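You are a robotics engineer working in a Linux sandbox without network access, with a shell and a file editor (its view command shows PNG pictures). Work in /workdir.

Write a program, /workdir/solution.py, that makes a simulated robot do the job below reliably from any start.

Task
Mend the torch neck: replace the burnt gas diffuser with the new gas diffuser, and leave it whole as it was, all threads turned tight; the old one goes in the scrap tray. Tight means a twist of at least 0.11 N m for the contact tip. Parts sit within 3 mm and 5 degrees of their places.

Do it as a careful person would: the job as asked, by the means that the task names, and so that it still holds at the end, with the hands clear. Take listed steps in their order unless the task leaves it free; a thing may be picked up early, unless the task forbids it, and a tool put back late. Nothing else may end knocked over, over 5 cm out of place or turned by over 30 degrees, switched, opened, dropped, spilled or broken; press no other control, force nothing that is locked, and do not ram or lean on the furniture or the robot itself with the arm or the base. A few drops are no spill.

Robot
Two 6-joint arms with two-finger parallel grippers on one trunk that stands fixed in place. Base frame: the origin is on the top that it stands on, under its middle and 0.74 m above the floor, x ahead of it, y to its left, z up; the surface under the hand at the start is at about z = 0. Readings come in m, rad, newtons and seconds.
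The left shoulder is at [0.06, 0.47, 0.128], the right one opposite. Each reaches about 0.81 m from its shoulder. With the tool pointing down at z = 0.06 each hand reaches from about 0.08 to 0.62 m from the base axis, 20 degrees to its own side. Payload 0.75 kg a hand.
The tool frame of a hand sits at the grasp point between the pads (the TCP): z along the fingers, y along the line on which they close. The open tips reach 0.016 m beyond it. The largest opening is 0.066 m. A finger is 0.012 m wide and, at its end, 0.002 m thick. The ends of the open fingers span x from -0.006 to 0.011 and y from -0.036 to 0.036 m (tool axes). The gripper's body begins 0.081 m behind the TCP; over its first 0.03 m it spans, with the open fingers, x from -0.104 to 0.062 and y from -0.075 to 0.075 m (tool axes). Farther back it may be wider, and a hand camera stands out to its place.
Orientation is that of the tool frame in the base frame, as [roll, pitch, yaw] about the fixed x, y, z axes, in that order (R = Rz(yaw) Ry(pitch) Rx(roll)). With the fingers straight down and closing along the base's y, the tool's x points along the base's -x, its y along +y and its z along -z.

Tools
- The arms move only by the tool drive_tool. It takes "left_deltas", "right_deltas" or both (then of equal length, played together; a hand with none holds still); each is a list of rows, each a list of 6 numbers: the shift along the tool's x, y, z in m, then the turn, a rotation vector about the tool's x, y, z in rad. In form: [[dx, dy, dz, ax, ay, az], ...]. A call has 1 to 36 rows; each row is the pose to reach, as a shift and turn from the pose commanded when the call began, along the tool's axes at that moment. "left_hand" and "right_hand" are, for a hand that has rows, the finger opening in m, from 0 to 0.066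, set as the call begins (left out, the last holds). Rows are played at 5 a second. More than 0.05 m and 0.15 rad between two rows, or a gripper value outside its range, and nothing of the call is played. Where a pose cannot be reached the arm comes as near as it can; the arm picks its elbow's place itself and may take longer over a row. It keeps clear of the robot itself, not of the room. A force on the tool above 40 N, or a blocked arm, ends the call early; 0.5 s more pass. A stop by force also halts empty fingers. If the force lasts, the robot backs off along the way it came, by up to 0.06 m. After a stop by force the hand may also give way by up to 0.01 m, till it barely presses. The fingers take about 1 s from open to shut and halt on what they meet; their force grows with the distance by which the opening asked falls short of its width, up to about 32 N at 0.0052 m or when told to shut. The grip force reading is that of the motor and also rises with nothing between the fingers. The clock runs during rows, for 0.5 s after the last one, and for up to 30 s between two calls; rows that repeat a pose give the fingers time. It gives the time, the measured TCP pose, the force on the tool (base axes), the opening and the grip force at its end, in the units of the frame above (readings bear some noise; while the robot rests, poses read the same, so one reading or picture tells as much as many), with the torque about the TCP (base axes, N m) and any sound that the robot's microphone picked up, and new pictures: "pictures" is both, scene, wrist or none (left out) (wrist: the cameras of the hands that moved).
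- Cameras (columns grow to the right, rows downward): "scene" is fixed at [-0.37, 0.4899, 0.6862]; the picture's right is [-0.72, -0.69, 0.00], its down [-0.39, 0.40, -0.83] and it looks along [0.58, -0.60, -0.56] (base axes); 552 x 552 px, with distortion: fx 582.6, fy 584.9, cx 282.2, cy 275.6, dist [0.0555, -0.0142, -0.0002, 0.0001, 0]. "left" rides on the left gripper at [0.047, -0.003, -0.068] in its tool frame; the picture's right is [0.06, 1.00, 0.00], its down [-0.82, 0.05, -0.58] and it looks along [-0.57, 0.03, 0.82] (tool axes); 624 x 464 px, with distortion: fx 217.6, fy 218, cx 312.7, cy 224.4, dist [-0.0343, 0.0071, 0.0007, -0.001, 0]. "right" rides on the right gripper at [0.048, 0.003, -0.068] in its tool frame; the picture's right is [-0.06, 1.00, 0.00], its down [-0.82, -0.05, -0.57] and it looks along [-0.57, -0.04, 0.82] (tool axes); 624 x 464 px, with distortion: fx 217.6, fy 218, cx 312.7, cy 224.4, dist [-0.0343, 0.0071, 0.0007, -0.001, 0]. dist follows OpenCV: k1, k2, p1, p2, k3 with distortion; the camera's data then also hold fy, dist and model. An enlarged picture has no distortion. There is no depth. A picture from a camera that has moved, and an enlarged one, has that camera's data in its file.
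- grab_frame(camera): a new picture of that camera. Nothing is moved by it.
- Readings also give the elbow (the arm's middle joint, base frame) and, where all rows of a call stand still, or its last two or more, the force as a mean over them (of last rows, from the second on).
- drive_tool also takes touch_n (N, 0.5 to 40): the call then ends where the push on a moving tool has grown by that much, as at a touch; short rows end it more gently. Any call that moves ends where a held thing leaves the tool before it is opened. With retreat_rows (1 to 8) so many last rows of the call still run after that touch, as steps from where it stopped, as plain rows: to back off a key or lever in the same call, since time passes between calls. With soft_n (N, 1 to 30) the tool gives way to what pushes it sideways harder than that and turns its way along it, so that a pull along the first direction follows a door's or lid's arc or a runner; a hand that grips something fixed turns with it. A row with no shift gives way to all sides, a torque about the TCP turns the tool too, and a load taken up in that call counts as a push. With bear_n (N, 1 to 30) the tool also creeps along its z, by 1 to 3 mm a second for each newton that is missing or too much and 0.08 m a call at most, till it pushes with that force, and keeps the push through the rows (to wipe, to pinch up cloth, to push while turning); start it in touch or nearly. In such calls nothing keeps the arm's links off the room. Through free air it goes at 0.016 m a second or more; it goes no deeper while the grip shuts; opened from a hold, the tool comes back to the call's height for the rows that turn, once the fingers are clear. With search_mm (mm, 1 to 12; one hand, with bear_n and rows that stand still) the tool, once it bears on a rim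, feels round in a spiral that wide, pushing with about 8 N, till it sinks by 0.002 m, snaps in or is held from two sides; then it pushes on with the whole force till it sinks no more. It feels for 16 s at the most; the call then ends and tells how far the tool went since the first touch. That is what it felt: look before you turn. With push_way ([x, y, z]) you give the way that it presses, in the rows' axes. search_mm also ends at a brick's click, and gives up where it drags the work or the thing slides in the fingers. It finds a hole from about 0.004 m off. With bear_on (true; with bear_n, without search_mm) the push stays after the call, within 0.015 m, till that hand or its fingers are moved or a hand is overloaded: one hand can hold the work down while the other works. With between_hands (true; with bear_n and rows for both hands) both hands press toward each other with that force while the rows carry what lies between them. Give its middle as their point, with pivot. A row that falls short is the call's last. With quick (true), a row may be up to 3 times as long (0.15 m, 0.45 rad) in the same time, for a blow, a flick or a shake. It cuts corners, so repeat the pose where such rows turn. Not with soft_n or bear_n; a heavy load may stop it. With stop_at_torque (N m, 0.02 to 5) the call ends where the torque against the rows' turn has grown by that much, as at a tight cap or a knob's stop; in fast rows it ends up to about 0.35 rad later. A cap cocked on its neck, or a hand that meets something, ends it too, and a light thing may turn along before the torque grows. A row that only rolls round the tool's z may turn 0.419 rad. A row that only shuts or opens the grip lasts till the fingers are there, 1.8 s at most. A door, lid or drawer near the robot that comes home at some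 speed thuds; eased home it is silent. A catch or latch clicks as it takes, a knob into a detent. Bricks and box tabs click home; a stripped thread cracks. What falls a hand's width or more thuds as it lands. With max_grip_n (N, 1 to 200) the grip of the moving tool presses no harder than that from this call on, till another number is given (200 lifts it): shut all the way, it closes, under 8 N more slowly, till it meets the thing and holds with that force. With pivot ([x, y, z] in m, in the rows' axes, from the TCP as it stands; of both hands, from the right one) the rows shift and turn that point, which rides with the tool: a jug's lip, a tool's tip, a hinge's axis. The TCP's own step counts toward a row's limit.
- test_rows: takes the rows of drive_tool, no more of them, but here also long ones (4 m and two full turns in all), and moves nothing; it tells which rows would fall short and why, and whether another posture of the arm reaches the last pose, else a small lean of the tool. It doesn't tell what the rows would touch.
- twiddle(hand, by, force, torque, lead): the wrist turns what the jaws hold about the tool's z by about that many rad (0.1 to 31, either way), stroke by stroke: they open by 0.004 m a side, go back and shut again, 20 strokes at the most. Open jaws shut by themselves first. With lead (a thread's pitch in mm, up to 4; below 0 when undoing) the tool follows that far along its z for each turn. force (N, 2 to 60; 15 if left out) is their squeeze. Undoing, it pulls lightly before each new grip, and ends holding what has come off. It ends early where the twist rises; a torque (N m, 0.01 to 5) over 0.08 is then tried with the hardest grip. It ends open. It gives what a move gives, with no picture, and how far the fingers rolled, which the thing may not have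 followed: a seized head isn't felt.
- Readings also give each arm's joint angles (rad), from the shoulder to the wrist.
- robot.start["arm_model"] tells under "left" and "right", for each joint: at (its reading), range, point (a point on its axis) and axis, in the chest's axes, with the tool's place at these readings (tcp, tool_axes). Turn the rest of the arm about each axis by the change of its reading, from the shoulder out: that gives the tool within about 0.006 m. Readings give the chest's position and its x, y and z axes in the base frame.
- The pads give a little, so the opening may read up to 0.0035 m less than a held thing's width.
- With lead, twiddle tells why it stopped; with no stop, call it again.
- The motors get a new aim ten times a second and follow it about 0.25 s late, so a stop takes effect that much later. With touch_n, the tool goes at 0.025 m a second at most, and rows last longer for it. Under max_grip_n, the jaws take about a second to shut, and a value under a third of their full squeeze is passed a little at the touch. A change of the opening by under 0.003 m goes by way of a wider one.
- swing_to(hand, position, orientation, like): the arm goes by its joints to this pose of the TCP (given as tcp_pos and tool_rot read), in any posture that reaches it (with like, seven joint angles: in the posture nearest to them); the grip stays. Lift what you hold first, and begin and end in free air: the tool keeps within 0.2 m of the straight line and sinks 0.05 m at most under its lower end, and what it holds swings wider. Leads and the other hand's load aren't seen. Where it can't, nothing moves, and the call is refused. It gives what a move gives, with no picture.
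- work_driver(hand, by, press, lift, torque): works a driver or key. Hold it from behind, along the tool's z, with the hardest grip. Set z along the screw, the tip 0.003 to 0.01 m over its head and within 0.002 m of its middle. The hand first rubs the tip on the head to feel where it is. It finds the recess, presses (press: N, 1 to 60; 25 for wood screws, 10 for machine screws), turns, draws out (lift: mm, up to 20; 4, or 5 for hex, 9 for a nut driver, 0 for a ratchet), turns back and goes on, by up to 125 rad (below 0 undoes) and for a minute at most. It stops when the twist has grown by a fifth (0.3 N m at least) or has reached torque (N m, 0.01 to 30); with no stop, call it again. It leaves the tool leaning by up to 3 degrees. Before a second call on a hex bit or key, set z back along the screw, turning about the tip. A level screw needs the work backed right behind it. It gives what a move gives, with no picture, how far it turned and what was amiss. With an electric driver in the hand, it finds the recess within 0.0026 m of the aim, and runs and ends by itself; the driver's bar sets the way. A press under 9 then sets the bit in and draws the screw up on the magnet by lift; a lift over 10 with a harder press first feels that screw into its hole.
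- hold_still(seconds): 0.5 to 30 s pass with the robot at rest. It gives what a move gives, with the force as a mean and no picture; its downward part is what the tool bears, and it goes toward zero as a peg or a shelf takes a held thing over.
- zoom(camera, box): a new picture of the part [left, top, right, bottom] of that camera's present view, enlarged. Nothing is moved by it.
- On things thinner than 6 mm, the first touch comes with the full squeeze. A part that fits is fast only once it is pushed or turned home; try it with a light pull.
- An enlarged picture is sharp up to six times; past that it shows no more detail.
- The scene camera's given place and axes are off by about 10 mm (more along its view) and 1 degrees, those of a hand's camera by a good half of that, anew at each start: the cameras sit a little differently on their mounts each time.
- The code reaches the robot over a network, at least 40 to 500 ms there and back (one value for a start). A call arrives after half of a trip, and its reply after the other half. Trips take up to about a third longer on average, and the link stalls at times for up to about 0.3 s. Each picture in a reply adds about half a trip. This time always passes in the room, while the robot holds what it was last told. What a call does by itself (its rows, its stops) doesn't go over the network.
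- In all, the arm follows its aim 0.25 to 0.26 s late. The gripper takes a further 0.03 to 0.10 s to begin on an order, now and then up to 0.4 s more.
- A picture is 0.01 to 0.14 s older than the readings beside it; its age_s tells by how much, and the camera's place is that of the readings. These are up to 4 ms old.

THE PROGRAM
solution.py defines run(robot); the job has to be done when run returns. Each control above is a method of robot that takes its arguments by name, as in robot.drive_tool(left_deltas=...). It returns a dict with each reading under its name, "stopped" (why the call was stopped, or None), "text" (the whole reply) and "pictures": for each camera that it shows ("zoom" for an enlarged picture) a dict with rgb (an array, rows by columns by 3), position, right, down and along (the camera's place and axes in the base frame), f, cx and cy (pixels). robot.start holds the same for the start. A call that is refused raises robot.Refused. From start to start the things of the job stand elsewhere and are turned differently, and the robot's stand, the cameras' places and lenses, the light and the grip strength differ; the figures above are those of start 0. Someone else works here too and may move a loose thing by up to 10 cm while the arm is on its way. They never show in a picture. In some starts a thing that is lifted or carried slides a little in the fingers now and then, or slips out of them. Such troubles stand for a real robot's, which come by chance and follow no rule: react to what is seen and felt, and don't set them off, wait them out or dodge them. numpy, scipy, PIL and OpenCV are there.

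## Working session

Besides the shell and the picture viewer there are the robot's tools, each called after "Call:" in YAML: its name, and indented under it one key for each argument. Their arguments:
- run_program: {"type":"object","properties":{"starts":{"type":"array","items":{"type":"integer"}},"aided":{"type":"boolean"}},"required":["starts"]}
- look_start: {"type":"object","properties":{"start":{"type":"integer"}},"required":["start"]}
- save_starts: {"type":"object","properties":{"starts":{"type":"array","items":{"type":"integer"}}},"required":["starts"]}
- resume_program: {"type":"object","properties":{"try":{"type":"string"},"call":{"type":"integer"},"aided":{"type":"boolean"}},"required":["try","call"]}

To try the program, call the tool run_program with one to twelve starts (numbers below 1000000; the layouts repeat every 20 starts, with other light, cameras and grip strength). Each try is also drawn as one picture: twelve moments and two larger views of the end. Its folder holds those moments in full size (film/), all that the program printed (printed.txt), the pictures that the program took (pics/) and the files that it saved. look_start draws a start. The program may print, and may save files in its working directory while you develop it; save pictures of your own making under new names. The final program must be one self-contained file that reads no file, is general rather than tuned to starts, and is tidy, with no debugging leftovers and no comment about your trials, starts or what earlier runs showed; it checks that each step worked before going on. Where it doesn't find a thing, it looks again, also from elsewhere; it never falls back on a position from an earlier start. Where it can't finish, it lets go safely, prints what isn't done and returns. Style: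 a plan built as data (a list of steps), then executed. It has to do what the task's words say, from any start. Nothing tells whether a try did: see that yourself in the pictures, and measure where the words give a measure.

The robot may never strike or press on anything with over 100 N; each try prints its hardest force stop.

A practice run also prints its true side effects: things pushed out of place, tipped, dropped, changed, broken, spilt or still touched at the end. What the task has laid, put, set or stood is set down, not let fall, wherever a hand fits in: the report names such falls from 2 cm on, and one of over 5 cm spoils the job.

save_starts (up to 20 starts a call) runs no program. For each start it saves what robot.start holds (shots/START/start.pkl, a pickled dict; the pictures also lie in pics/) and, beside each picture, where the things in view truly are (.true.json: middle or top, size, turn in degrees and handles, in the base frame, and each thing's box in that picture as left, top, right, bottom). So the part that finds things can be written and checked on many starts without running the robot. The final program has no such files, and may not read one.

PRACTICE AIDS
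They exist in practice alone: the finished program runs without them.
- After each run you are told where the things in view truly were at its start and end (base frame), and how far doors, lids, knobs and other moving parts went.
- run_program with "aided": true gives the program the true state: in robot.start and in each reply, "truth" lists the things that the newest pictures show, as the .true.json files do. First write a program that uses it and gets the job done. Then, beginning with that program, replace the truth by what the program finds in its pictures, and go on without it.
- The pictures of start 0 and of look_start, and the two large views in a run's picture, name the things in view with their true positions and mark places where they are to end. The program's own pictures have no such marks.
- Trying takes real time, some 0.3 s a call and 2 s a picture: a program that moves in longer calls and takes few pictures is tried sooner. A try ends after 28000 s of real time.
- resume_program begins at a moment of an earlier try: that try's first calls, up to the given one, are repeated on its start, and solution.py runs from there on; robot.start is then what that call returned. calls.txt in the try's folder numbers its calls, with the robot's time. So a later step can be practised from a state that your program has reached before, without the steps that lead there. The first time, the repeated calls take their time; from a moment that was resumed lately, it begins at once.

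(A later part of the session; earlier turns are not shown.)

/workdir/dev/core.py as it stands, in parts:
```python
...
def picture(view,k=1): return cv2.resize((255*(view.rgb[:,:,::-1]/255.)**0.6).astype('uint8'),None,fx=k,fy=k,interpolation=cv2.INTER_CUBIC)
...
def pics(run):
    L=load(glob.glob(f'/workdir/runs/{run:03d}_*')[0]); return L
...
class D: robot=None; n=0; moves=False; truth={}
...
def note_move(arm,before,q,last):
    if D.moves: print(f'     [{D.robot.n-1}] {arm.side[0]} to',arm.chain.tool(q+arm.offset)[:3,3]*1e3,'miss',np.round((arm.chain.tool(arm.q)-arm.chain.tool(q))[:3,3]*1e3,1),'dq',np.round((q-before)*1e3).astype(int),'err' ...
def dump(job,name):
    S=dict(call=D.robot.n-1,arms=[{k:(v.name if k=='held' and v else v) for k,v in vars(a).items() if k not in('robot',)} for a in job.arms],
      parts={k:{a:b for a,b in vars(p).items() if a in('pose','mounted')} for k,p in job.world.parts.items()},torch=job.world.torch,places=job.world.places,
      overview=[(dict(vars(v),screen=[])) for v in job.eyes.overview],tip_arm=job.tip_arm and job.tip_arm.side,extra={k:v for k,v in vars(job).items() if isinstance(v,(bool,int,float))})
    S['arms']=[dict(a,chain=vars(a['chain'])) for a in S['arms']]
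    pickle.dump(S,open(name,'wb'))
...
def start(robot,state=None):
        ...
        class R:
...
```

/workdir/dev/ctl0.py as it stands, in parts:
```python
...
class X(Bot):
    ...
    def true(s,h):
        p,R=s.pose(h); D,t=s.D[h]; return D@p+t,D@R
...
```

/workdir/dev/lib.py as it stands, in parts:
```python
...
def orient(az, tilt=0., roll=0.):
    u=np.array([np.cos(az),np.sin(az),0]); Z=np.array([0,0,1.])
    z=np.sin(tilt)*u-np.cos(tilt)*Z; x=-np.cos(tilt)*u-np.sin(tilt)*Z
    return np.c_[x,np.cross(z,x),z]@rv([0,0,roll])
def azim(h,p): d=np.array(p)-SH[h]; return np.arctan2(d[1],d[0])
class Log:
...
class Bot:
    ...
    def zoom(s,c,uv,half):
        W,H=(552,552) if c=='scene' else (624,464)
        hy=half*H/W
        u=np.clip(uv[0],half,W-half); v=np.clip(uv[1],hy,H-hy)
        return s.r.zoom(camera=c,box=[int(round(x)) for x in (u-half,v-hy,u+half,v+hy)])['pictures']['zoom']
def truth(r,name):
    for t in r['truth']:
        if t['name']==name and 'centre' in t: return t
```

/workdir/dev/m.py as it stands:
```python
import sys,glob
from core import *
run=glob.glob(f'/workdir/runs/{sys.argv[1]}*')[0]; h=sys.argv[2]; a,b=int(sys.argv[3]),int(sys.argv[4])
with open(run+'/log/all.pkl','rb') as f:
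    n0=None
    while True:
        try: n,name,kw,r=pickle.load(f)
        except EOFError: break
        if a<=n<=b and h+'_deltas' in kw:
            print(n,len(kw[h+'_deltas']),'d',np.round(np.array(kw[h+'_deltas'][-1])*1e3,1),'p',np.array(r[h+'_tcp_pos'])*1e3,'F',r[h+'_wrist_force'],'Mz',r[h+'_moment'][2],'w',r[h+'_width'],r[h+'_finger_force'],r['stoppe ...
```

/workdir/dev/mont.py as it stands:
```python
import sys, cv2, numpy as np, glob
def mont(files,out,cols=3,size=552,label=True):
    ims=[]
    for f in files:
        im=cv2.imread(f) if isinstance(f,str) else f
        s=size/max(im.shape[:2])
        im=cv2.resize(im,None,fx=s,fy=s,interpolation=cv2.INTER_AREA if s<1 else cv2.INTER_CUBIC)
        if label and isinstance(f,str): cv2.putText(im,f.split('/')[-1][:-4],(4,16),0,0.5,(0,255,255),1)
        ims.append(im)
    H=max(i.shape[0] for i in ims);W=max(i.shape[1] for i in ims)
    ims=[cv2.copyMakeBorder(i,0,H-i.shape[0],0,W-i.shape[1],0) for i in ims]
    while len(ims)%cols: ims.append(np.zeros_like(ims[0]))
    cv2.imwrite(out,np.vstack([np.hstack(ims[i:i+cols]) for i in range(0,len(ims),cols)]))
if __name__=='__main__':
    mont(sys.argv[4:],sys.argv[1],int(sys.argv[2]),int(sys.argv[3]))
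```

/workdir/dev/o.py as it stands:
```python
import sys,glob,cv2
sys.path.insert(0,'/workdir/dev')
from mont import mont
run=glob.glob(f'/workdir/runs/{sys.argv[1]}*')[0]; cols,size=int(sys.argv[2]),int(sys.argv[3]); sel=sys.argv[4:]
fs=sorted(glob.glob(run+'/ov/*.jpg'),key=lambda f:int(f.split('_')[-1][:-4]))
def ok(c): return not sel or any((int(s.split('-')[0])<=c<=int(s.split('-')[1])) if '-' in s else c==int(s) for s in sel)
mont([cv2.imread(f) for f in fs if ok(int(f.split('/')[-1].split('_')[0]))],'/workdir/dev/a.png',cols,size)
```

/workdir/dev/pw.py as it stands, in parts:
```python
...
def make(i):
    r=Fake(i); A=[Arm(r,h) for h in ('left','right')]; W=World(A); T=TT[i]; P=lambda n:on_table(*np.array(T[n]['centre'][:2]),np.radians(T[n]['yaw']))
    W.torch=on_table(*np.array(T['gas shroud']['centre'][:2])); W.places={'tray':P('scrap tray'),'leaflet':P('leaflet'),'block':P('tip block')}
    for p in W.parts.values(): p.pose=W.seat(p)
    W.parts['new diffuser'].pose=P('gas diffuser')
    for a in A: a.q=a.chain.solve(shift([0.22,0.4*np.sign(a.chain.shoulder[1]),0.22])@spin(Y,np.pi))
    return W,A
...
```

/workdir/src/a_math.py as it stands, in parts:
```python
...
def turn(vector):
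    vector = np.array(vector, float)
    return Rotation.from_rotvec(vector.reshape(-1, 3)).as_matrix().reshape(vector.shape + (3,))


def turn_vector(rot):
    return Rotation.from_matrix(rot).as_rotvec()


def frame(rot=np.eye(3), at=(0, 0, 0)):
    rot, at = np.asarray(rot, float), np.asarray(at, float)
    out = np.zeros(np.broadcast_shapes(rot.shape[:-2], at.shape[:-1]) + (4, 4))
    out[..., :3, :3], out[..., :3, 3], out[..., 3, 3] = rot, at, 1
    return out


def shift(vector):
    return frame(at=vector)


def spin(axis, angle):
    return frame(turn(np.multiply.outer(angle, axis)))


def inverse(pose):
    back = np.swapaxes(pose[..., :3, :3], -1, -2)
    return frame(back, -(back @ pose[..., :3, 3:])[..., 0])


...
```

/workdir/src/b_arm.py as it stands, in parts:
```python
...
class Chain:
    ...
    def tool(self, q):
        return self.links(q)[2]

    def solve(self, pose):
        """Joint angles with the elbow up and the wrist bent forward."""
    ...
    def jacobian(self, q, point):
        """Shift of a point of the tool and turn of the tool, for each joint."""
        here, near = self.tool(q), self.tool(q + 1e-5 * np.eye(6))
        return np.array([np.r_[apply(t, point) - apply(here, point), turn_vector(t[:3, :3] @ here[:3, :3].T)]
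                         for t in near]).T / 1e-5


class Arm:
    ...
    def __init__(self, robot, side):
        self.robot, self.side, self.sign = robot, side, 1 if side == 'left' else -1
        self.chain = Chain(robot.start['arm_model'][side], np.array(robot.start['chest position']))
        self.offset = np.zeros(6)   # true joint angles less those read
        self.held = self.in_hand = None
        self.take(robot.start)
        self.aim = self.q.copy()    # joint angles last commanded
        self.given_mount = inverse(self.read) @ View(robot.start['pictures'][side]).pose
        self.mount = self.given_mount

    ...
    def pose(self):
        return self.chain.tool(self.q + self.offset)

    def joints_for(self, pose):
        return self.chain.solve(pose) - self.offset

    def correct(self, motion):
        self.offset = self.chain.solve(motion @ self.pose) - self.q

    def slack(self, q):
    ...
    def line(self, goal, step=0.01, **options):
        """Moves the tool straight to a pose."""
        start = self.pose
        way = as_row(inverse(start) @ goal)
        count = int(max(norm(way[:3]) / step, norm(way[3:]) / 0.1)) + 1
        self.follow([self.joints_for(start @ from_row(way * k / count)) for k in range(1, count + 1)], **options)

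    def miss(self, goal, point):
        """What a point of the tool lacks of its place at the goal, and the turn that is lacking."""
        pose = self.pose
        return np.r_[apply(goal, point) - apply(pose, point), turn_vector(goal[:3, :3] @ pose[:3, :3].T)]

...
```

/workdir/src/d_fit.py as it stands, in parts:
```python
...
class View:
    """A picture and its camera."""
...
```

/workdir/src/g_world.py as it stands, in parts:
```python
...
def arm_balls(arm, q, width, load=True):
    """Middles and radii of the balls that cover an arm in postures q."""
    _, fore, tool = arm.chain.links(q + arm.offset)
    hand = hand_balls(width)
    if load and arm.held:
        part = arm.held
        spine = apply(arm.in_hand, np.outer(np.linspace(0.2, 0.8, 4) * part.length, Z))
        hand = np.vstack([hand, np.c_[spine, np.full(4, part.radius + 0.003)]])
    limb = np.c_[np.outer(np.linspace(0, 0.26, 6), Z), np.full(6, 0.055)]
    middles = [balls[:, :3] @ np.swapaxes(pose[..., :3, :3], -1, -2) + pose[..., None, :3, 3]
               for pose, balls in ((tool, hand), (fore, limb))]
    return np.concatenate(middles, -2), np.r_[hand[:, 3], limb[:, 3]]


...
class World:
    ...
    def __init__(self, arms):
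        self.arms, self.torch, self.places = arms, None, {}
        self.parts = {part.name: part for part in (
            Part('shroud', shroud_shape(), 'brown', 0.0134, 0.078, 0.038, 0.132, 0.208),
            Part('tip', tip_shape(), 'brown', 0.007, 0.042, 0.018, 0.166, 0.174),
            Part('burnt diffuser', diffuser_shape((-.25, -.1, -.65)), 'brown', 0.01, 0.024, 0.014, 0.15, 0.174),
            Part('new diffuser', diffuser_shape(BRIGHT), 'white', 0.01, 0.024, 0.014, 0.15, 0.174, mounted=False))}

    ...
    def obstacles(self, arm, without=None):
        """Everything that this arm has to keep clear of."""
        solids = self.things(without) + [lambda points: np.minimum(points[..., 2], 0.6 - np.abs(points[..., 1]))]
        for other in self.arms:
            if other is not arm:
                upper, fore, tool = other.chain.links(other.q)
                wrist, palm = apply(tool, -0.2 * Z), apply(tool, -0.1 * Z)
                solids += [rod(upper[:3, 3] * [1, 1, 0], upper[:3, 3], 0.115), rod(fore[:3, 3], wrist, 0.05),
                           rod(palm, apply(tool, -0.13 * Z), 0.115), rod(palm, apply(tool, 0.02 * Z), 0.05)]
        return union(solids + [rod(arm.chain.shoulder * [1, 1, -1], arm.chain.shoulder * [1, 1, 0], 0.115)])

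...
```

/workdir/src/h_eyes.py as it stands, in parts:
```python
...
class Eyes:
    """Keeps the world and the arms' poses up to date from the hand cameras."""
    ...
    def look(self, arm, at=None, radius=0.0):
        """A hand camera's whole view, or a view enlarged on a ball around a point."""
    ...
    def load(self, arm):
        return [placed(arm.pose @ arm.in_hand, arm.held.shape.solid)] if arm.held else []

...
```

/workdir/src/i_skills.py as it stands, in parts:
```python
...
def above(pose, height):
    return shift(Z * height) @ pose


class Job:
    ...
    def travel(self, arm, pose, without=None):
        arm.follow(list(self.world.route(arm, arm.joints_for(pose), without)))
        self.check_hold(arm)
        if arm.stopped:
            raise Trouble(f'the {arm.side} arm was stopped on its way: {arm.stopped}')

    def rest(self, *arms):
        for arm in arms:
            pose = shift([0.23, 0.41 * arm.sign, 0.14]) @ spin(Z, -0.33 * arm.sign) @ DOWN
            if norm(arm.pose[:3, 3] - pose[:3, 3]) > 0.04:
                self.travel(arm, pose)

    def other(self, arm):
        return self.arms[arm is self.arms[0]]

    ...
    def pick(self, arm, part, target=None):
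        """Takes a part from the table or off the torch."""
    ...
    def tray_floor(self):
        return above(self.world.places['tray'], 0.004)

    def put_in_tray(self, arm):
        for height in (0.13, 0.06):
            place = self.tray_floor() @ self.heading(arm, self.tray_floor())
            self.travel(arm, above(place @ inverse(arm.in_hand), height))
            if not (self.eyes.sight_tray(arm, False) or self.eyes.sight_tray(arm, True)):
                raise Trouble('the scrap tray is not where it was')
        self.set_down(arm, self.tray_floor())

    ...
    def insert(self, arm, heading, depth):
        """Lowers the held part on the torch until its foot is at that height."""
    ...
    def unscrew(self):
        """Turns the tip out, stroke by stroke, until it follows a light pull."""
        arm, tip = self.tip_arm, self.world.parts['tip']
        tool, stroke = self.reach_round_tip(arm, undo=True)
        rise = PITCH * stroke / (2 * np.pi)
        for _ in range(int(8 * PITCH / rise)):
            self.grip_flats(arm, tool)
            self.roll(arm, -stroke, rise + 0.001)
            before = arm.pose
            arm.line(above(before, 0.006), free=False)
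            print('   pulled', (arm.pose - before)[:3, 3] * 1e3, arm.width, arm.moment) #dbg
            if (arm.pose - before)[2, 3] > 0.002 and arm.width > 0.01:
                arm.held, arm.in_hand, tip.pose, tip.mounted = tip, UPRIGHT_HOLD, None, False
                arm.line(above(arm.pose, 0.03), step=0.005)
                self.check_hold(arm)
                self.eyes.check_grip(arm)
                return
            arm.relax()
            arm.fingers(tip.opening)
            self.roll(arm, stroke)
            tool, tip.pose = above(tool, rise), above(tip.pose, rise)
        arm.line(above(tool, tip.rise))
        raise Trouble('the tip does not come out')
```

View /workdir/dev/a.png

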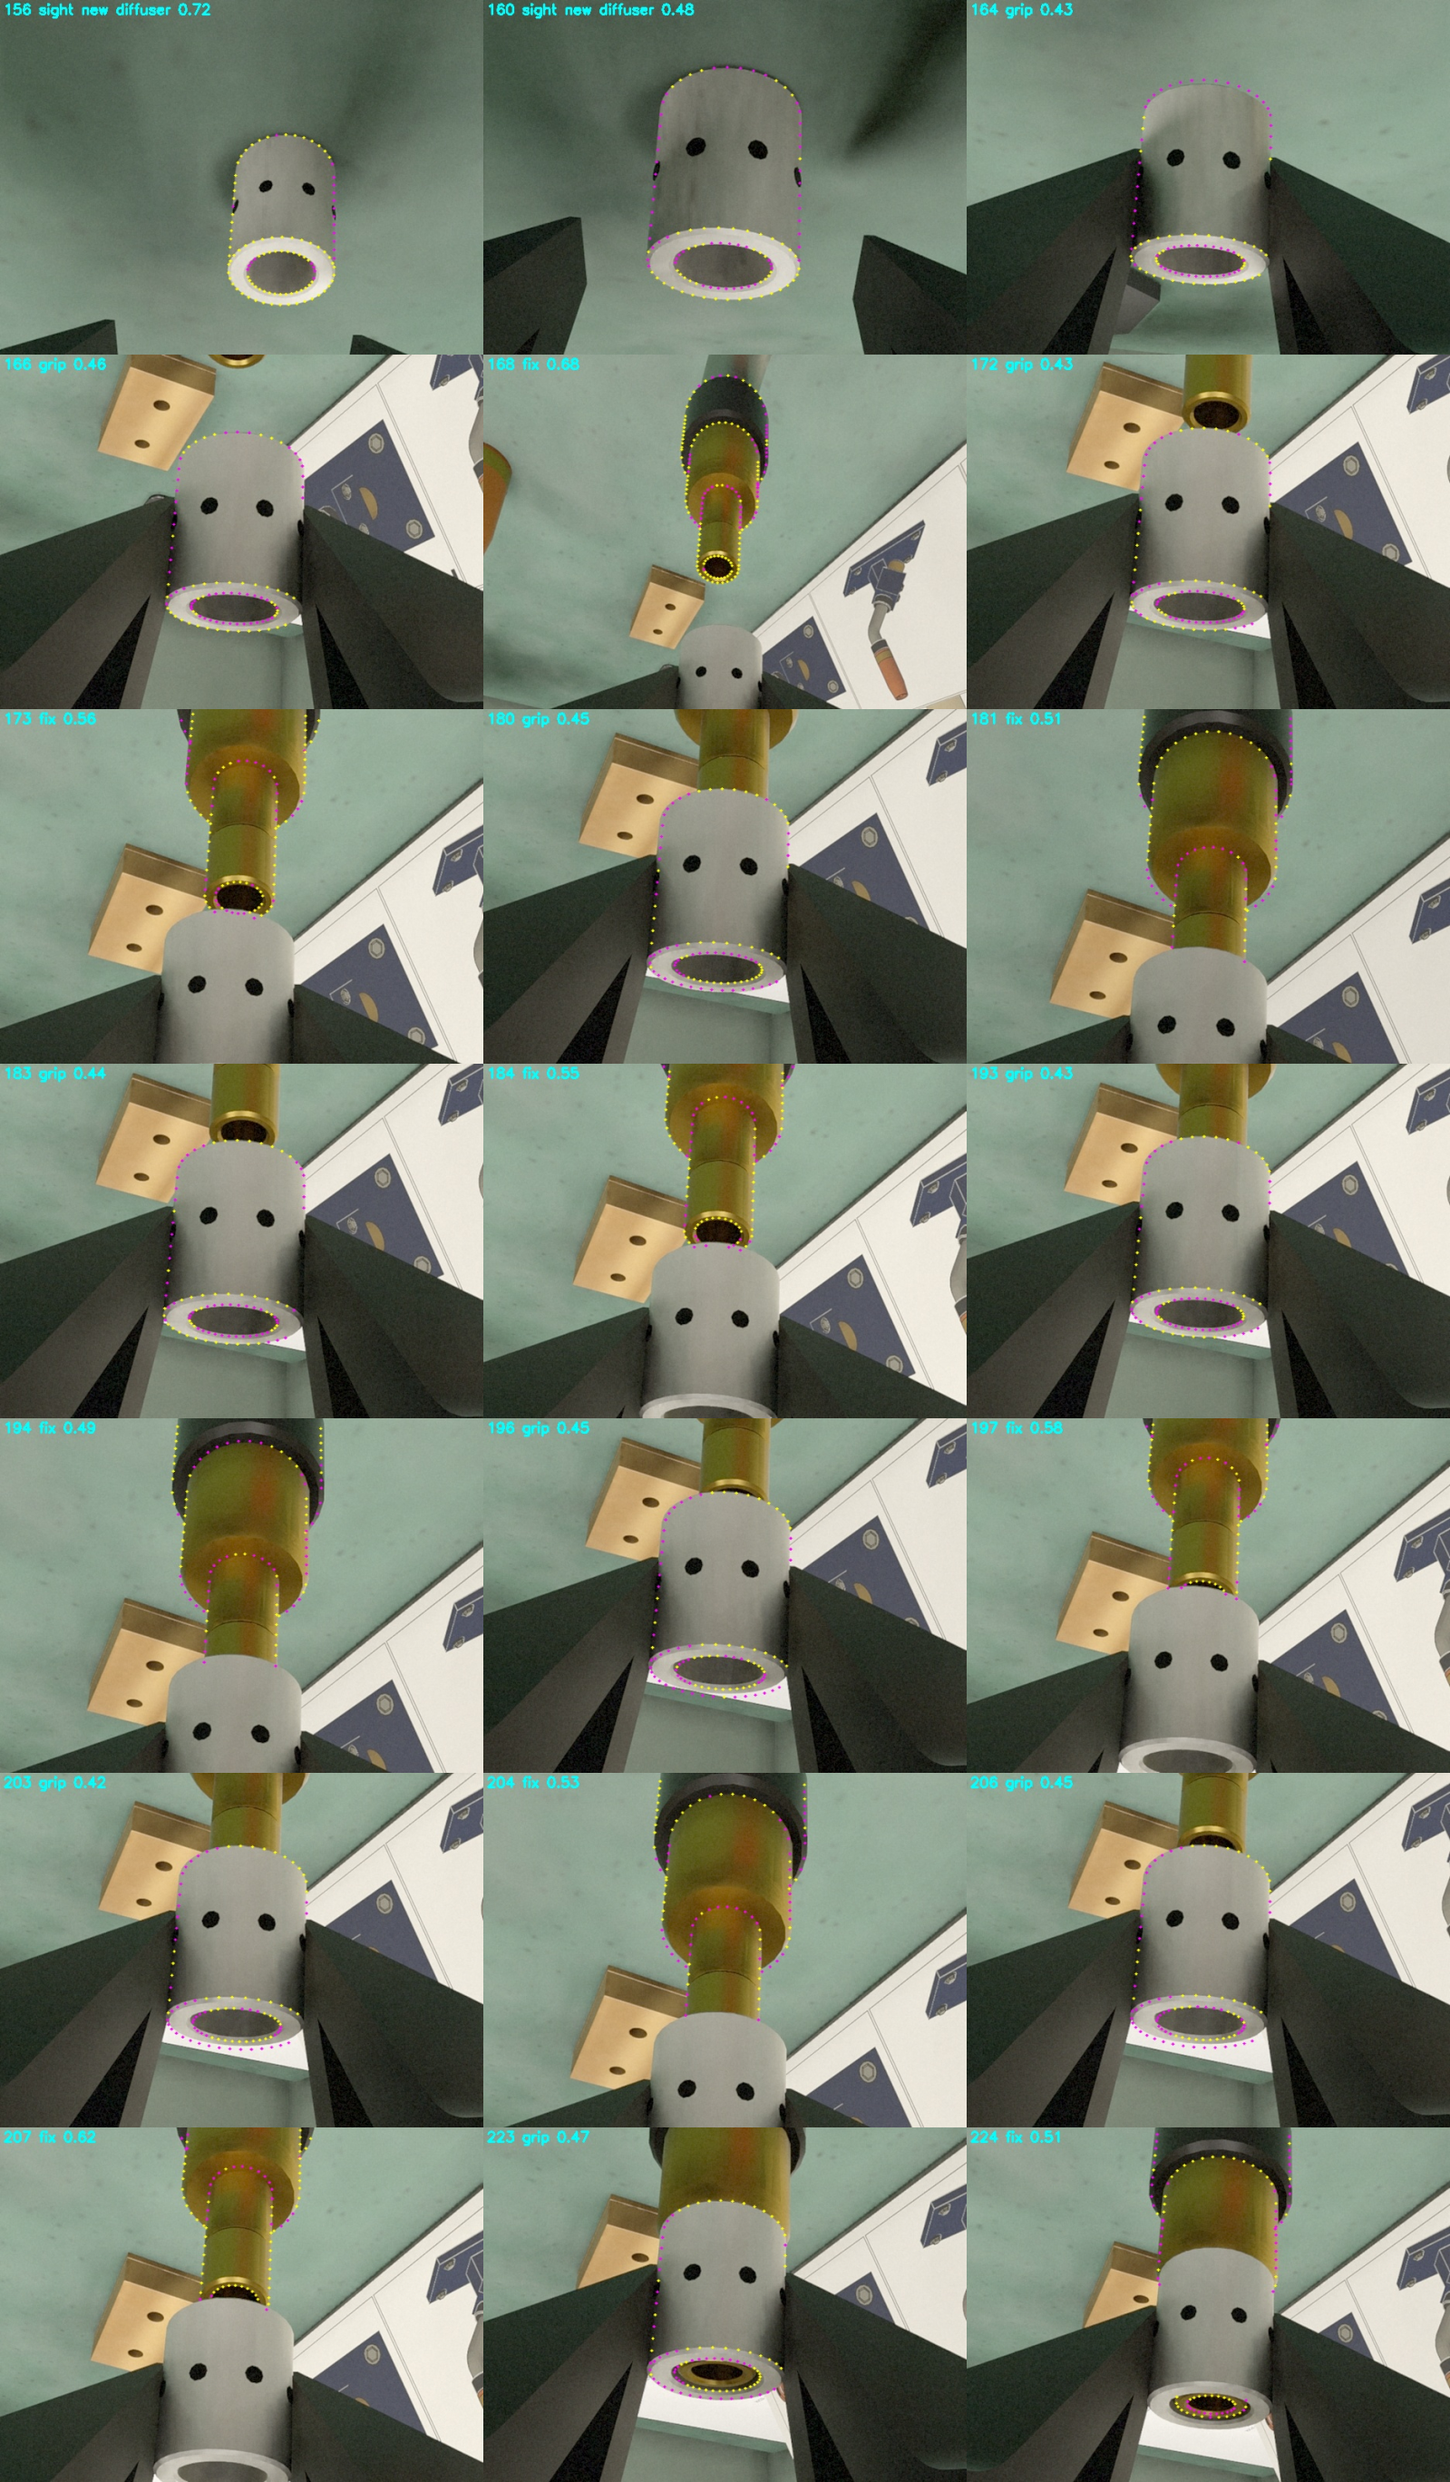

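```bash
cd /workdir; cat > solution.py <<'E'
import sys; sys.path.insert(0,'/workdir/dev')
from core import *
def run(robot):
    J=start(robot,'/workdir/runs/021_start2/s3.pkl'); W=J.world; P=W.parts; L,R=J.arms; E=J.eyes; out=[]
    def side(a,at,tilt,dist,tag,zs,rad=0.016):
        Rt=orient(azim(a.side,at),np.radians(tilt)); cam=frame(Rt)@a.mount
        d=cam[:3,:3]@turn(X*0.12)@Z
        J.travel(a,frame(Rt,at-d*dist-cam[:3,3]))
        if 'torch' in tag:
            try: E.fix(a,Eyes.FAR)
            except Trouble as e: print(e)
        for z in zs:
            v=E.look(a,np.r_[at[:2],z],rad); out.append((tag,tilt,dict(vars(v),screen=[]))); pickle.dump(out,open('side.pkl','wb'))
    T=W.torch[:3,3]
    side(L,T+Z*0.19,60,0.125,'torch',(0.195,0.17,0.145,0.125))
    side(L,T+Z*0.17,35,0.135,'torch',(0.19,0.16,0.13))
    J.rest(L)
    side(R,P['shroud'].pose[:3,3]+Z*0.03,45,0.14,'shroud',(0.008,0.06))
    J.unscrew()
    J.travel(R,shift([0.25,-0.12,0.21])@spin(Z,1.2+1.57)@DOWN if 0 else shift([0.2,-0.09,0.21])@spin(Z,1.2)@DOWN)
    side(L,(R.pose@R.in_hand)[:3,3]+Z*0.008,68,0.17,'tip',(0.195,),0.03)
    J.rest(L,R)
    J.pick(L,P['burnt diffuser'],J.tray_floor())
    try: J.put_in_tray(L)
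    except Trouble as e: print(e)
    side(L,T+Z*0.165,60,0.125,'torch bare',(0.165,0.14,0.12))
    side(L,T+Z*0.17,25,0.125,'torch bare',(0.165,0.135))
    side(L,T+Z*0.17,5,0.125,'torch bare',(0.165,0.135))
E
```

```text
(no output)
```

Call:
resume_program:
  try: "021_start2"
  call: 48
  aided: true

```text
start 2: the program crashed; ended at 132 s after 16 calls; force stops 0; side effects: none; picture: runs/024_start2/film.png
truly, at the start (base frame, m): gas diffuser middle [0.118, -0.215, 0.012], turned 131.0 degrees; contact tip middle [0.29, -0.01, 0.187], turned -90.0 degrees; gas shroud middle [0.29, -0.01, 0.171], turned -90.0 degrees; scrap tray top [0.254, 0.243, 0.004], turned -106.0 degrees; scrap tray middle [0.254, 0.243, 0.015], turned -106.0 degrees; tip block middle [0.357, -0.241, 0.01], turned -83.0 degrees; clipboard middle [0.57, -0.45, 0.009], turned -86.0 degrees
truly, at the end (base frame, m): gas diffuser middle [0.118, -0.215, 0.012], turned 131.0 degrees; contact tip middle [0.29, -0.01, 0.187], turned -90.0 degrees; gas shroud middle [0.205, -0.18, 0.039], turned -103.0 degrees; burnt gas diffuser middle [0.29, -0.01, 0.162], turned -90.0 degrees; scrap tray top [0.254, 0.243, 0.004], turned -106.0 degrees; scrap tray middle [0.254, 0.243, 0.015], turned -106.0 degrees; tip block middle [0.357, -0.241, 0.01], turned -83.0 degrees; clipboard middle [0.57, -0.45, 0.009], turned -86.0 degrees
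  [52] fix l sup 0.56/505 x 1.9 3.2 1.1 -1.0 -2.3 0.5
  [59] fix l sup 0.11/510 x -7.4 7.9 -3.1 2.0 -0.3 -2.0
the left camera does not show the torch clearly
Traceback (most recent call last):
  File "solution.py", line 18, in run
    side(R,P['shroud'].pose[:3,3]+Z*0.03,45,0.14,'shroud',(0.008,0.06))
    ~~~~^^^^^^^^^^^^^^^^^^^^^^^^^^^^^^^^^^^^^^^^^^^^^^^^^^^^^^^^^^^^^^^
  File "solution.py", line 8, in side
    J.travel(a,frame(Rt,at-d*dist-cam[:3,3]))
    ~~~~~~~~^^^^^^^^^^^^^^^^^^^^^^^^^^^^^^^^^
  File "/workdir/src/i_skills.py", line 25, in travel
    arm.follow(list(self.world.route(arm, arm.joints_for(pose), without)))
                    ~~~~~~~~~~~~~~~~^^^^^^^^^^^^^^^^^^^^^^^^^^^^^^^^^^^^
  File "/workdir/src/g_world.py", line 140, in route
    raise Trouble(f'no clear way for the {arm.side} arm')
core.Trouble: no clear way for the right arm
```

```bash
cd /workdir; sed -i "s/    J.rest(L)\n//; s/side(R,P\['shroud'\]/side(L,P['shroud']/" solution.py; python - <<'E'
s=open('solution.py').read()
s=s.replace("    J.rest(L)\n","",1)
open('solution.py','w').write(s)
E
python dev/o.py 024 2 500; cd dev; python m.py 024 left 40 70 | cut -c1-200
```

```text
49 36 d [  27.3  150.2 -184.1   58.4 -195.4   67.5] p [258.1  31.5 278.2] F [2.6, -7.6, 4.8] Mz 0.04 w 0.0447 0.1  
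50 8 d [69.1 -0.6 55.   1.2  8.4  0.6] p [264.8  25.  199. ] F [-0.7, -0.6, 5.9] Mz 0.12 w 0.0447 0.0  
57 15 d [  -3.4   28.7    2.5 -149.   376.4   -6. ] p [293.1  36.5 196.2] F [-4.3, 13.1, -3.9] Mz -0.09 w 0.0447 0.1  
63 36 d [ 342.4  171.3 -162.9 -378.5  688.  -711.2] p [257.3 441.9 144.7] F [9.6, -4.9, 0.9] Mz -0.1 w 0.0447 0.1  
64 2 d [  9.1   4.8   3.   -4.5  22.2 -20.7] p [250.6 450.1 142.4] F [10.0, -5.1, 0.7] Mz -0.08 w 0.0447 0.0  
```

View /workdir/dev/a.png

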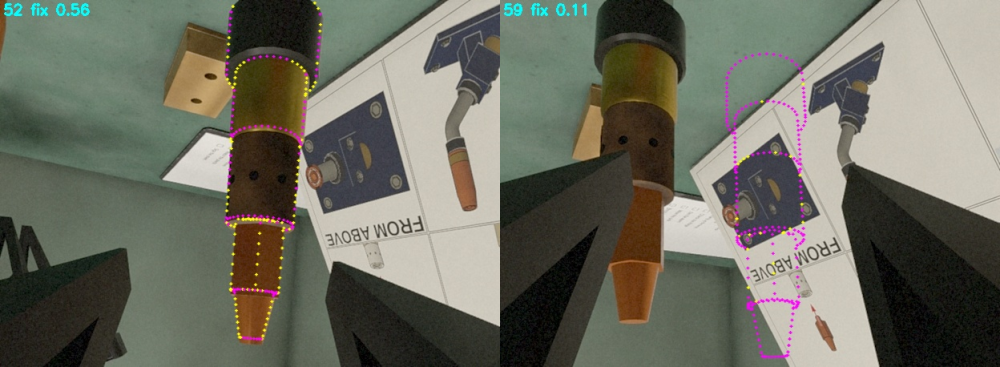

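Call:
resume_program:
  try: "021_start2"
  call: 48
  aided: true

```text
start 2: the program crashed; ended at 355 s after 98 calls; force stops 0; side effects: tn tip is still touched; picture: runs/025_start2/film.png
truly, at the start (base frame, m): gas diffuser middle [0.118, -0.215, 0.012], turned 131.0 degrees; contact tip middle [0.29, -0.01, 0.187], turned -90.0 degrees; gas shroud middle [0.29, -0.01, 0.171], turned -90.0 degrees; scrap tray top [0.254, 0.243, 0.004], turned -106.0 degrees; scrap tray middle [0.254, 0.243, 0.015], turned -106.0 degrees; tip block middle [0.357, -0.241, 0.01], turned -83.0 degrees; clipboard middle [0.57, -0.45, 0.009], turned -86.0 degrees
truly, at the end (base frame, m): gas diffuser middle [0.118, -0.215, 0.012], turned 131.0 degrees; contact tip middle [0.226, -0.412, 0.124], turned -39.0 degrees; gas shroud middle [0.205, -0.18, 0.039], turned -103.0 degrees; burnt gas diffuser middle [0.29, -0.01, 0.162], turned -90.0 degrees; scrap tray top [0.254, 0.243, 0.004], turned -106.0 degrees; tip block middle [0.357, -0.241, 0.01], turned -83.0 degrees; leaflet middle [0.544, -0.068, 0.133], turned -88.0 degrees; scrap tray middle [0.254, 0.243, 0.015], turned -106.0 degrees; clipboard middle [0.57, -0.45, 0.009], turned -86.0 degrees
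  [52] fix l sup 0.55/502 x 1.6 3.0 1.7 -0.9 -2.0 0.5
  [59] fix l sup 0.11/501 x -8.6 9.3 -3.9 1.8 -0.9 -1.5
the left camera does not show the torch clearly
  [72] fix r sup 0.61/640 x 0.2 3.1 0.2 0.8 -0.4 0.1
  [73] tip r sup 0.63/105 x 0.1 0.1 0.1 0.0 -0.0 0.4
  [75] fix r sup 0.62/278 x 1.6 -0.8 0.2 -0.7 0.3 0.3
  [77] fix r sup 0.62/278 x 0.7 1.6 -1.1 0.1 0.0 0.2
   pulled [ 0.072  0.122 -0.024] 0.0147 [ 0.33 -0.16 -0.06]
   pulled [-0.015  0.057 -0.011] 0.0147 [ 0.31 -0.31 -0.05]
   pulled [ 0.065  0.105 -0.132] 0.0147 [ 0.36 -0.25 -0.03]
   pulled [ 0.064  0.197 -0.032] 0.0147 [ 0.36 -0.23  0.02]
   pulled [ 0.052  0.066 -0.042] 0.0128 [ 0.29 -0.19 -0.01]
   pulled [ 0.056  0.088 -0.048] 0.0128 [ 0.46 -0.16  0.07]
   pulled [-1.244  0.562  2.061] 0.0128 [ 0.24 -0.24 -0.03]
  [129] grip r sup 0.40/89 x -0.2 -0.8 -2.1 1.0 0.3 -0.2
  [146] fix l sup 0.03/512 x -3.5 8.0 -3.3 2.2 -0.5 -0.9
Traceback (most recent call last):
  File "solution.py", line 22, in run
    J.pick(L,P['burnt diffuser'],J.tray_floor())
    ~~~~~~^^^^^^^^^^^^^^^^^^^^^^^^^^^^^^^^^^^^^^
  File "/workdir/src/i_skills.py", line 134, in pick
    self.eyes.fix(arm, doubt)
    ~~~~~~~~~~~~~^^^^^^^^^^^^
  File "/workdir/src/h_eyes.py", line 83, in fix
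    raise Trouble(f'the {arm.side} camera does not show the torch clearly')
core.Trouble: the left camera does not show the torch clearly
```

```bash
cd /workdir/dev; cat > t.py <<'E'
from pw import *
def fits(run):
    out=[]
    with open(glob.glob(f'/workdir/runs/{run}*')[0]+'/log/fits.pkl','rb') as f:
        while True:
            try: out.append(pickle.load(f))
            except EOFError: return out
W,A=make(2); C={a.side:a.chain for a in A}
for run in ('021','023','025'):
  for f in fits(run):
    if f['tag']=='fix' and f['support']>.3:
        c=C[f['side']]; true=shift([0.29,-0.01,0])@inverse(f['pose'])@f['tool']; q=c.solve(f['read'])
        print(run,f['call'],f['side'][0],q.round(2),((c.solve(true)-q)*1e3).round(0),((true-f['read'])[:3,3]*1e3).round(1),np.degrees(turn_vector(true[:3,:3]@f['read'][:3,:3].T)).round(1))
E
python t.py; python m.py 025 right 78 100 | cut -c1-170
```

```text
021 26 l [-1.22  0.13  1.45  0.35  0.85 -0.53] [ -4.  -9.  11.   5. -17. -81.] [-2.2 -0.8  2.5] [-2.8  1.9  2.7]
021 29 l [-1.24  0.17  1.67  0.54  0.65 -0.7 ] [ -6.  -3.   1.  13.  -3. -92.] [-1.9 -1.4  2.6] [-2.7  1.9  3.1]
021 55 r [1.1  0.7  0.51 0.01 1.95 0.1 ] [ -7.  -3.   6.  13.   4. -55.] [ 0.4 -2.1 -0.1] [0.  0.8 3. ]
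021 58 r [ 1.11  0.66  0.56 -0.01  1.9   2.2 ] [-12.  20. -35.  18.  35. -59.] [ 1.7 -2.5 -0.4] [-0.6  1.3  3.1]
021 60 r [ 1.12  0.59  0.77 -0.01  1.76  2.21] [-12.  12. -20.  18.  27. -60.] [ 1.6 -2.7 -0.4] [-0.6  1.4  3. ]
021 125 l [-1.13  0.48  0.95  0.03  1.5  -0.02] [  3.  -3.  -0. -26.  -9. -45.] [-2.4 -2.8  1.9] [-1.5  1.5  2.5]
021 128 l [-1.13  0.45  1.1   0.04  1.35 -0.03] [  3.  -4.  -0. -24.  -8. -46.] [-2.3 -2.6  2.2] [-1.6  1.5  2.7]
023 168 l [-1.14  0.18  1.49  0.09  0.86 -0.08] [  1.   9. -27. -20.  21. -51.] [-1.2 -3.3  3.7] [-1.2  2.5  2.6]
023 173 l [-1.15  0.19  1.52  0.09  0.82 -0.08] [  5.   9. -25. -32.  16. -47.] [-0.6 -3.6  3.2] [-1.5  3.   2.8]
023 181 l [-1.15  0.19  1.56  0.11  0.77 -0.09] [ -0.  11. -22. -17.  11. -60.] [-0.6 -4.3  1.5] [-1.4  2.6  3. ]
023 184 l [-1.15  0.18  1.54  0.1   0.81 -0.09] [  2.  10. -21. -22.   8. -54.] [-0.5 -4.3  2.4] [-1.6  2.6  2.9]
023 194 l [-1.15  0.19  1.56  0.1   0.77 -0.08] [ -2.   6. -17. -10.   9. -64.] [-1.3 -3.5  2.8] [-1.5  2.3  3. ]
023 197 l [-1.15  0.2   1.52  0.09  0.82 -0.07] [  2.   7. -15. -22.   1. -54.] [-0.5 -4.   2.2] [-1.8  2.5  2.9]
023 204 l [-1.15  0.21  1.53  0.09  0.81 -0.08] [ -1.   5. -13. -13.   2. -60.] [-1.2 -3.5  1.9] [-1.6  2.2  2.9]
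023 207 l [-1.14  0.21  1.49  0.08  0.87 -0.07] [  3.   6. -14. -25.   0. -50.] [-0.6 -3.8  2.1] [-1.8  2.5  2.8]
023 224 l [-1.15  0.23  1.58  0.1   0.76 -0.09] [ -1.  -0. -11. -16.   6. -63.] [-1.7 -2.4  3.7] [-1.7  2.4  3.2]
025 52 l [-1.15 -0.04  2.04  0.22  0.13 -0.19] [ -22.  -11.  -10.  235.   31. -331.] [-2.3 -0.3  6.8] [-1.8  3.   3.8]
025 72 r [1.1  0.69 0.51 0.01 1.94 0.1 ] [ -7.  -2.   3.  14.   6. -52.] [ 0.2 -1.9  0. ] [0.  0.9 2.9]
025 75 r [ 1.11  0.66  0.55 -0.02  1.91  2.2 ] [-12.  20. -38.  18.  37. -60.] [ 1.7 -2.7  0.2] [-0.6  1.3  3.1]
025 77 r [ 1.12  0.59  0.77 -0.02  1.76  2.2 ] [-11.  13. -22.  17.  28. -62.] [ 1.3 -2.4 -0. ] [-0.6  1.3  3.1]
78 3 d [ 1.6  1.5 11.7 -2.6  1.1  3.8] p [288.8  -7.9 195.9] F [11.2, 23.7, 8.1] Mz 0.02 w 0.0321 0.0  
79 1 d [0. 0. 0. 0. 0. 0.] p [289.3  -7.4 195.9] F [9.4, 18.3, 4.1] Mz 0.05 w 0.0147 20.4  
80 14 d [   0.     0.    -1.8    0.     0.  2094.4] p [290.   -8.1 197. ] F [0.9, -2.2, -5.6] Mz -0.02 w 0.0147 20.1  
81 2 d [  1.4  -3.6  12.  -21.5  -9.3   0.2] p [290.1  -7.9 197. ] F [-11.3, -23.8, -6.8] Mz -0.06 w 0.0147 19.3  
82 2 d [ 0.7  2.3 -2.8  7.2  6.2  9.9] p [290.1  -7.9 197. ] F [-5.9, -10.3, -1.4] Mz 0.02 w 0.0147 20.8  
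83 1 d [0. 0. 0. 0. 0. 0.] p [290.7  -6.7 195.4] F [7.6, 15.3, 6.7] Mz 0.03 w 0.0317 0.0  
84 14 d [    0.      0.      0.     -0.     -0.  -2094.4] p [289.9  -7.3 195.5] F [4.9, 8.3, 3.7] Mz 0.04 w 0.0317 0.1  
85 2 d [-1.1 -2.2 -1.   3.3  0.9 -7.8] p [289.3  -7.8 194.2] F [8.7, 17.5, 7.8] Mz -0.02 w 0.0317 0.0  
86 1 d [0. 0. 0. 0. 0. 0.] p [289.6  -7.8 193.8] F [11.4, 23.3, 11.1] Mz 0.05 w 0.0147 20.2  
87 14 d [   0.     0.    -1.8    0.     0.  2094.4] p [289.6  -8.2 194.4] F [-8.3, -17.3, -15.2] Mz 0.0 w 0.0147 19.8  
88 2 d [  1.3  -3.4   8.  -15.3  -6.6   0.1] p [289.6  -8.1 194.4] F [-11.2, -22.1, -5.5] Mz -0.05 w 0.0147 20.5  
89 2 d [-0.6  1.8 -2.8 11.6  4.1  4.5] p [289.6  -8.  194.4] F [6.1, 11.0, 6.5] Mz 0.0 w 0.0147 20.1  
90 1 d [0. 0. 0. 0. 0. 0.] p [290.   -7.5 190.3] F [6.8, 11.1, 3.9] Mz 0.05 w 0.0317 0.0  
91 14 d [    0.      0.      0.     -0.     -0.  -2094.4] p [288.5  -7.5 192.4] F [0.2, 2.1, -0.4] Mz 0.03 w 0.0317 0.1  
92 2 d [ -0.3  -0.9 -13.8 -21.6  16.3  -9.6] p [288.8  -8.1 196.4] F [5.7, 10.7, 0.3] Mz -0.02 w 0.0317 0.0  
93 1 d [0. 0. 0. 0. 0. 0.] p [289.   -7.4 196.8] F [8.3, 16.3, 2.4] Mz -0.01 w 0.0147 20.3  
94 14 d [   0.     0.    -1.8    0.     0.  2094.4] p [290.2  -8.2 198. ] F [-3.9, -11.1, -13.5] Mz -0.02 w 0.0147 19.8  
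95 2 d [  0.9  -2.8  15.6 -32.1 -13.9  -0.1] p [290.3  -8.  197.9] F [-11.5, -24.9, -6.1] Mz -0.03 w 0.0147 19.8  
96 2 d [ 0.3  2.1 -2.7  6.4  3.5  7.7] p [290.3  -8.  197.9] F [8.3, 14.7, 9.2] Mz 0.01 w 0.0147 20.3  
97 1 d [0. 0. 0. 0. 0. 0.] p [290.3  -7.8 197.7] F [6.8, 13.9, 8.0] Mz 0.01 w 0.0317 0.1  
98 14 d [    0.      0.      0.     -0.     -0.  -2094.4] p [289.5  -7.8 195.9] F [-6.3, -13.1, -8.9] Mz 0.03 w 0.0317 0.0  
99 2 d [ -0.2  -2.6  -7.6 -13.6  10.7  -4.8] p [288.2  -7.2 196.6] F [7.2, 13.5, 2.4] Mz 0.03 w 0.0317 0.0  
100 1 d [0. 0. 0. 0. 0. 0.] p [288.7  -7.1 196.6] F [11.9, 21.6, 6.1] Mz 0.02 w 0.0147 19.8  
```

```bash
cd /workdir; python - <<'E'
s=open('src/b_arm.py').read()
s=s.replace("""        self.offset = np.zeros(6)   # true joint angles less those read
""","""        self.offset = np.zeros(6)   # true joint angles less those read
        self.base = np.eye(4)       # what these offsets do not explain, as a motion of the whole arm
""")
s=s.replace("""        return self.chain.tool(self.q + self.offset)

    def joints_for(self, pose):
        return self.chain.solve(pose) - self.offset

    def correct(self, motion):
        self.offset = self.chain.solve(motion @ self.pose) - self.q
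""","""        return self.links(self.q)[2]

    def links(self, q):
        return [self.base @ link for link in self.chain.links(q + self.offset)]

    def joints_for(self, pose):
        return self.chain.solve(inverse(self.base) @ pose) - self.offset

    def correct(self, motion):
        \"\"\"Takes in that the tool is truly moved by this much from where it was believed to be.\"\"\"
        true = motion @ self.pose
        effect = self.chain.jacobian(self.q + self.offset, np.zeros(3))
        rest = np.diag(np.repeat([0.003, 0.008], 3) / 0.015) ** 2
        self.offset = self.offset + effect.T @ np.linalg.solve(effect @ effect.T + rest, self.miss(true, np.zeros(3)))
        self.base = true @ inverse(self.chain.tool(self.q + self.offset))
""")
open('src/b_arm.py','w').write(s)
s=open('src/g_world.py').read()
s=s.replace("arm.chain.links(q + arm.offset)","arm.links(q)").replace("other.chain.links(other.q)","other.links(other.q)")
open('src/g_world.py','w').write(s)
s=open('src/i_skills.py').read()
s=s.replace("arm.line(above(before, 0.006), free=False)","arm.line(above(before, 0.007), free=False)").replace("(arm.pose - before)[2, 3] > 0.002","(arm.pose - before)[2, 3] > 0.0012")
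open('src/i_skills.py','w').write(s)
s=open('dev/core.py').read()
s=s.replace("arm.chain.tool(q+arm.offset)","arm.links(q)[2]")
open('dev/core.py','w').write(s)
E
cp solution.py dev/exp_side.py
cat > solution.py <<'E'
import sys; sys.path.insert(0,'/workdir/dev')
from core import *
def run(robot):
    r=Log(robot)
    def z(): 
        p=r.zoom(camera='right',box=[312-52,215-39,312+52,215+39]); print(truth(p,'contact tip'))
    z()
    for a in (-0.15,-0.15,-0.15,0.15,0.15,0.15,0.15,0.15):
        o=r.drive_tool(right_deltas=[[0,0,0,0,0,a]]*2,right_hand=0.03); o=r.drive_tool(right_deltas=[[0]*6],right_hand=0.0); print(a,o['right_width'],o['right_tool_rot'],o['right_moment'])
        if a<0: z()
        r.drive_tool(right_deltas=[[0]*6],right_hand=0.03)
E
```

```text
(no output)
```

Call:
resume_program:
  try: "025_start2"
  call: 79
  aided: true

```text
start 2: the program ran to its end; ended at 208 s after 28 calls; force stops 0; side effects: none; picture: runs/026_start2/film.png
truly, at the start (base frame, m): gas diffuser middle [0.118, -0.215, 0.012], turned 131.0 degrees; contact tip middle [0.29, -0.01, 0.187], turned -90.0 degrees; gas shroud middle [0.29, -0.01, 0.171], turned -90.0 degrees; scrap tray top [0.254, 0.243, 0.004], turned -106.0 degrees; scrap tray middle [0.254, 0.243, 0.015], turned -106.0 degrees; tip block middle [0.357, -0.241, 0.01], turned -83.0 degrees; clipboard middle [0.57, -0.45, 0.009], turned -86.0 degrees
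truly, at the end (base frame, m): gas diffuser middle [0.118, -0.215, 0.012], turned 131.0 degrees; contact tip middle [0.29, -0.01, 0.187], turned -90.0 degrees; gas shroud middle [0.205, -0.18, 0.039], turned -103.0 degrees; burnt gas diffuser middle [0.29, -0.01, 0.162], turned -90.0 degrees; scrap tray top [0.254, 0.243, 0.004], turned -106.0 degrees; scrap tray middle [0.254, 0.243, 0.015], turned -106.0 degrees; leaflet middle [0.544, -0.068, 0.133], turned -88.0 degrees; tip block middle [0.357, -0.241, 0.01], turned -83.0 degrees
{'name': 'contact tip', 'centre': [0.29, -0.01, 0.187], 'size': [0.016, 0.014, 0.042], 'yaw': -90.0, 'tilt': 0, 'foot_top_z': [0.166, 0.208]}
-0.15 0.0147 [3.112, 0.002, 2.196] [-0.21, 0.22, -0.04]
{'name': 'contact tip', 'centre': [0.29, -0.01, 0.187], 'size': [0.016, 0.014, 0.042], 'yaw': -90.0, 'tilt': 0, 'foot_top_z': [0.166, 0.208]}
-0.15 0.0139 [3.11, 0.007, 2.342] [-0.33, 0.27, 0.0]
{'name': 'contact tip', 'centre': [0.29, -0.01, 0.187], 'size': [0.016, 0.014, 0.042], 'yaw': -90.0, 'tilt': 0, 'foot_top_z': [0.166, 0.208]}
-0.15 0.013 [3.11, 0.01, 2.492] [-0.34, 0.26, 0.05]
{'name': 'contact tip', 'centre': [0.29, -0.01, 0.187], 'size': [0.016, 0.014, 0.042], 'yaw': -90.0, 'tilt': 0, 'foot_top_z': [0.166, 0.208]}
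0.15 0.0139 [3.107, 0.005, 2.344] [0.22, -0.1, 0.04]
0.15 0.0147 [3.105, 0.0, 2.196] [-0.33, 0.22, -0.03]
0.15 0.0147 [3.103, -0.005, 2.044] [-0.3, 0.27, 0.05]
0.15 0.0147 [3.103, -0.014, 1.895] [-0.02, -0.02, 0.02]
0.15 0.0141 [3.107, -0.016, 1.747] [0.24, -0.17, -0.01]
```

```bash
cd /workdir/dev; python - <<'E'
from core import *
L=pics(26); ims=[picture(View(e[3]['pictures']['zoom'])) for e in L if e[1]=='zoom']
ims=[ims[0],ims[3],cv2.imread(glob.glob('/workdir/runs/025_start2/ov/073*')[0])]
S=pickle.load(open('/workdir/runs/025_start2/side.pkl','rb'))
for t,k,d in S[:4]+S[7:]:
    v=View.__new__(View); vars(v).update(d); ims.append(picture(v))
mont(ims[:9],'a.png',3,520); print(len(S))
E
```

```text
10
```

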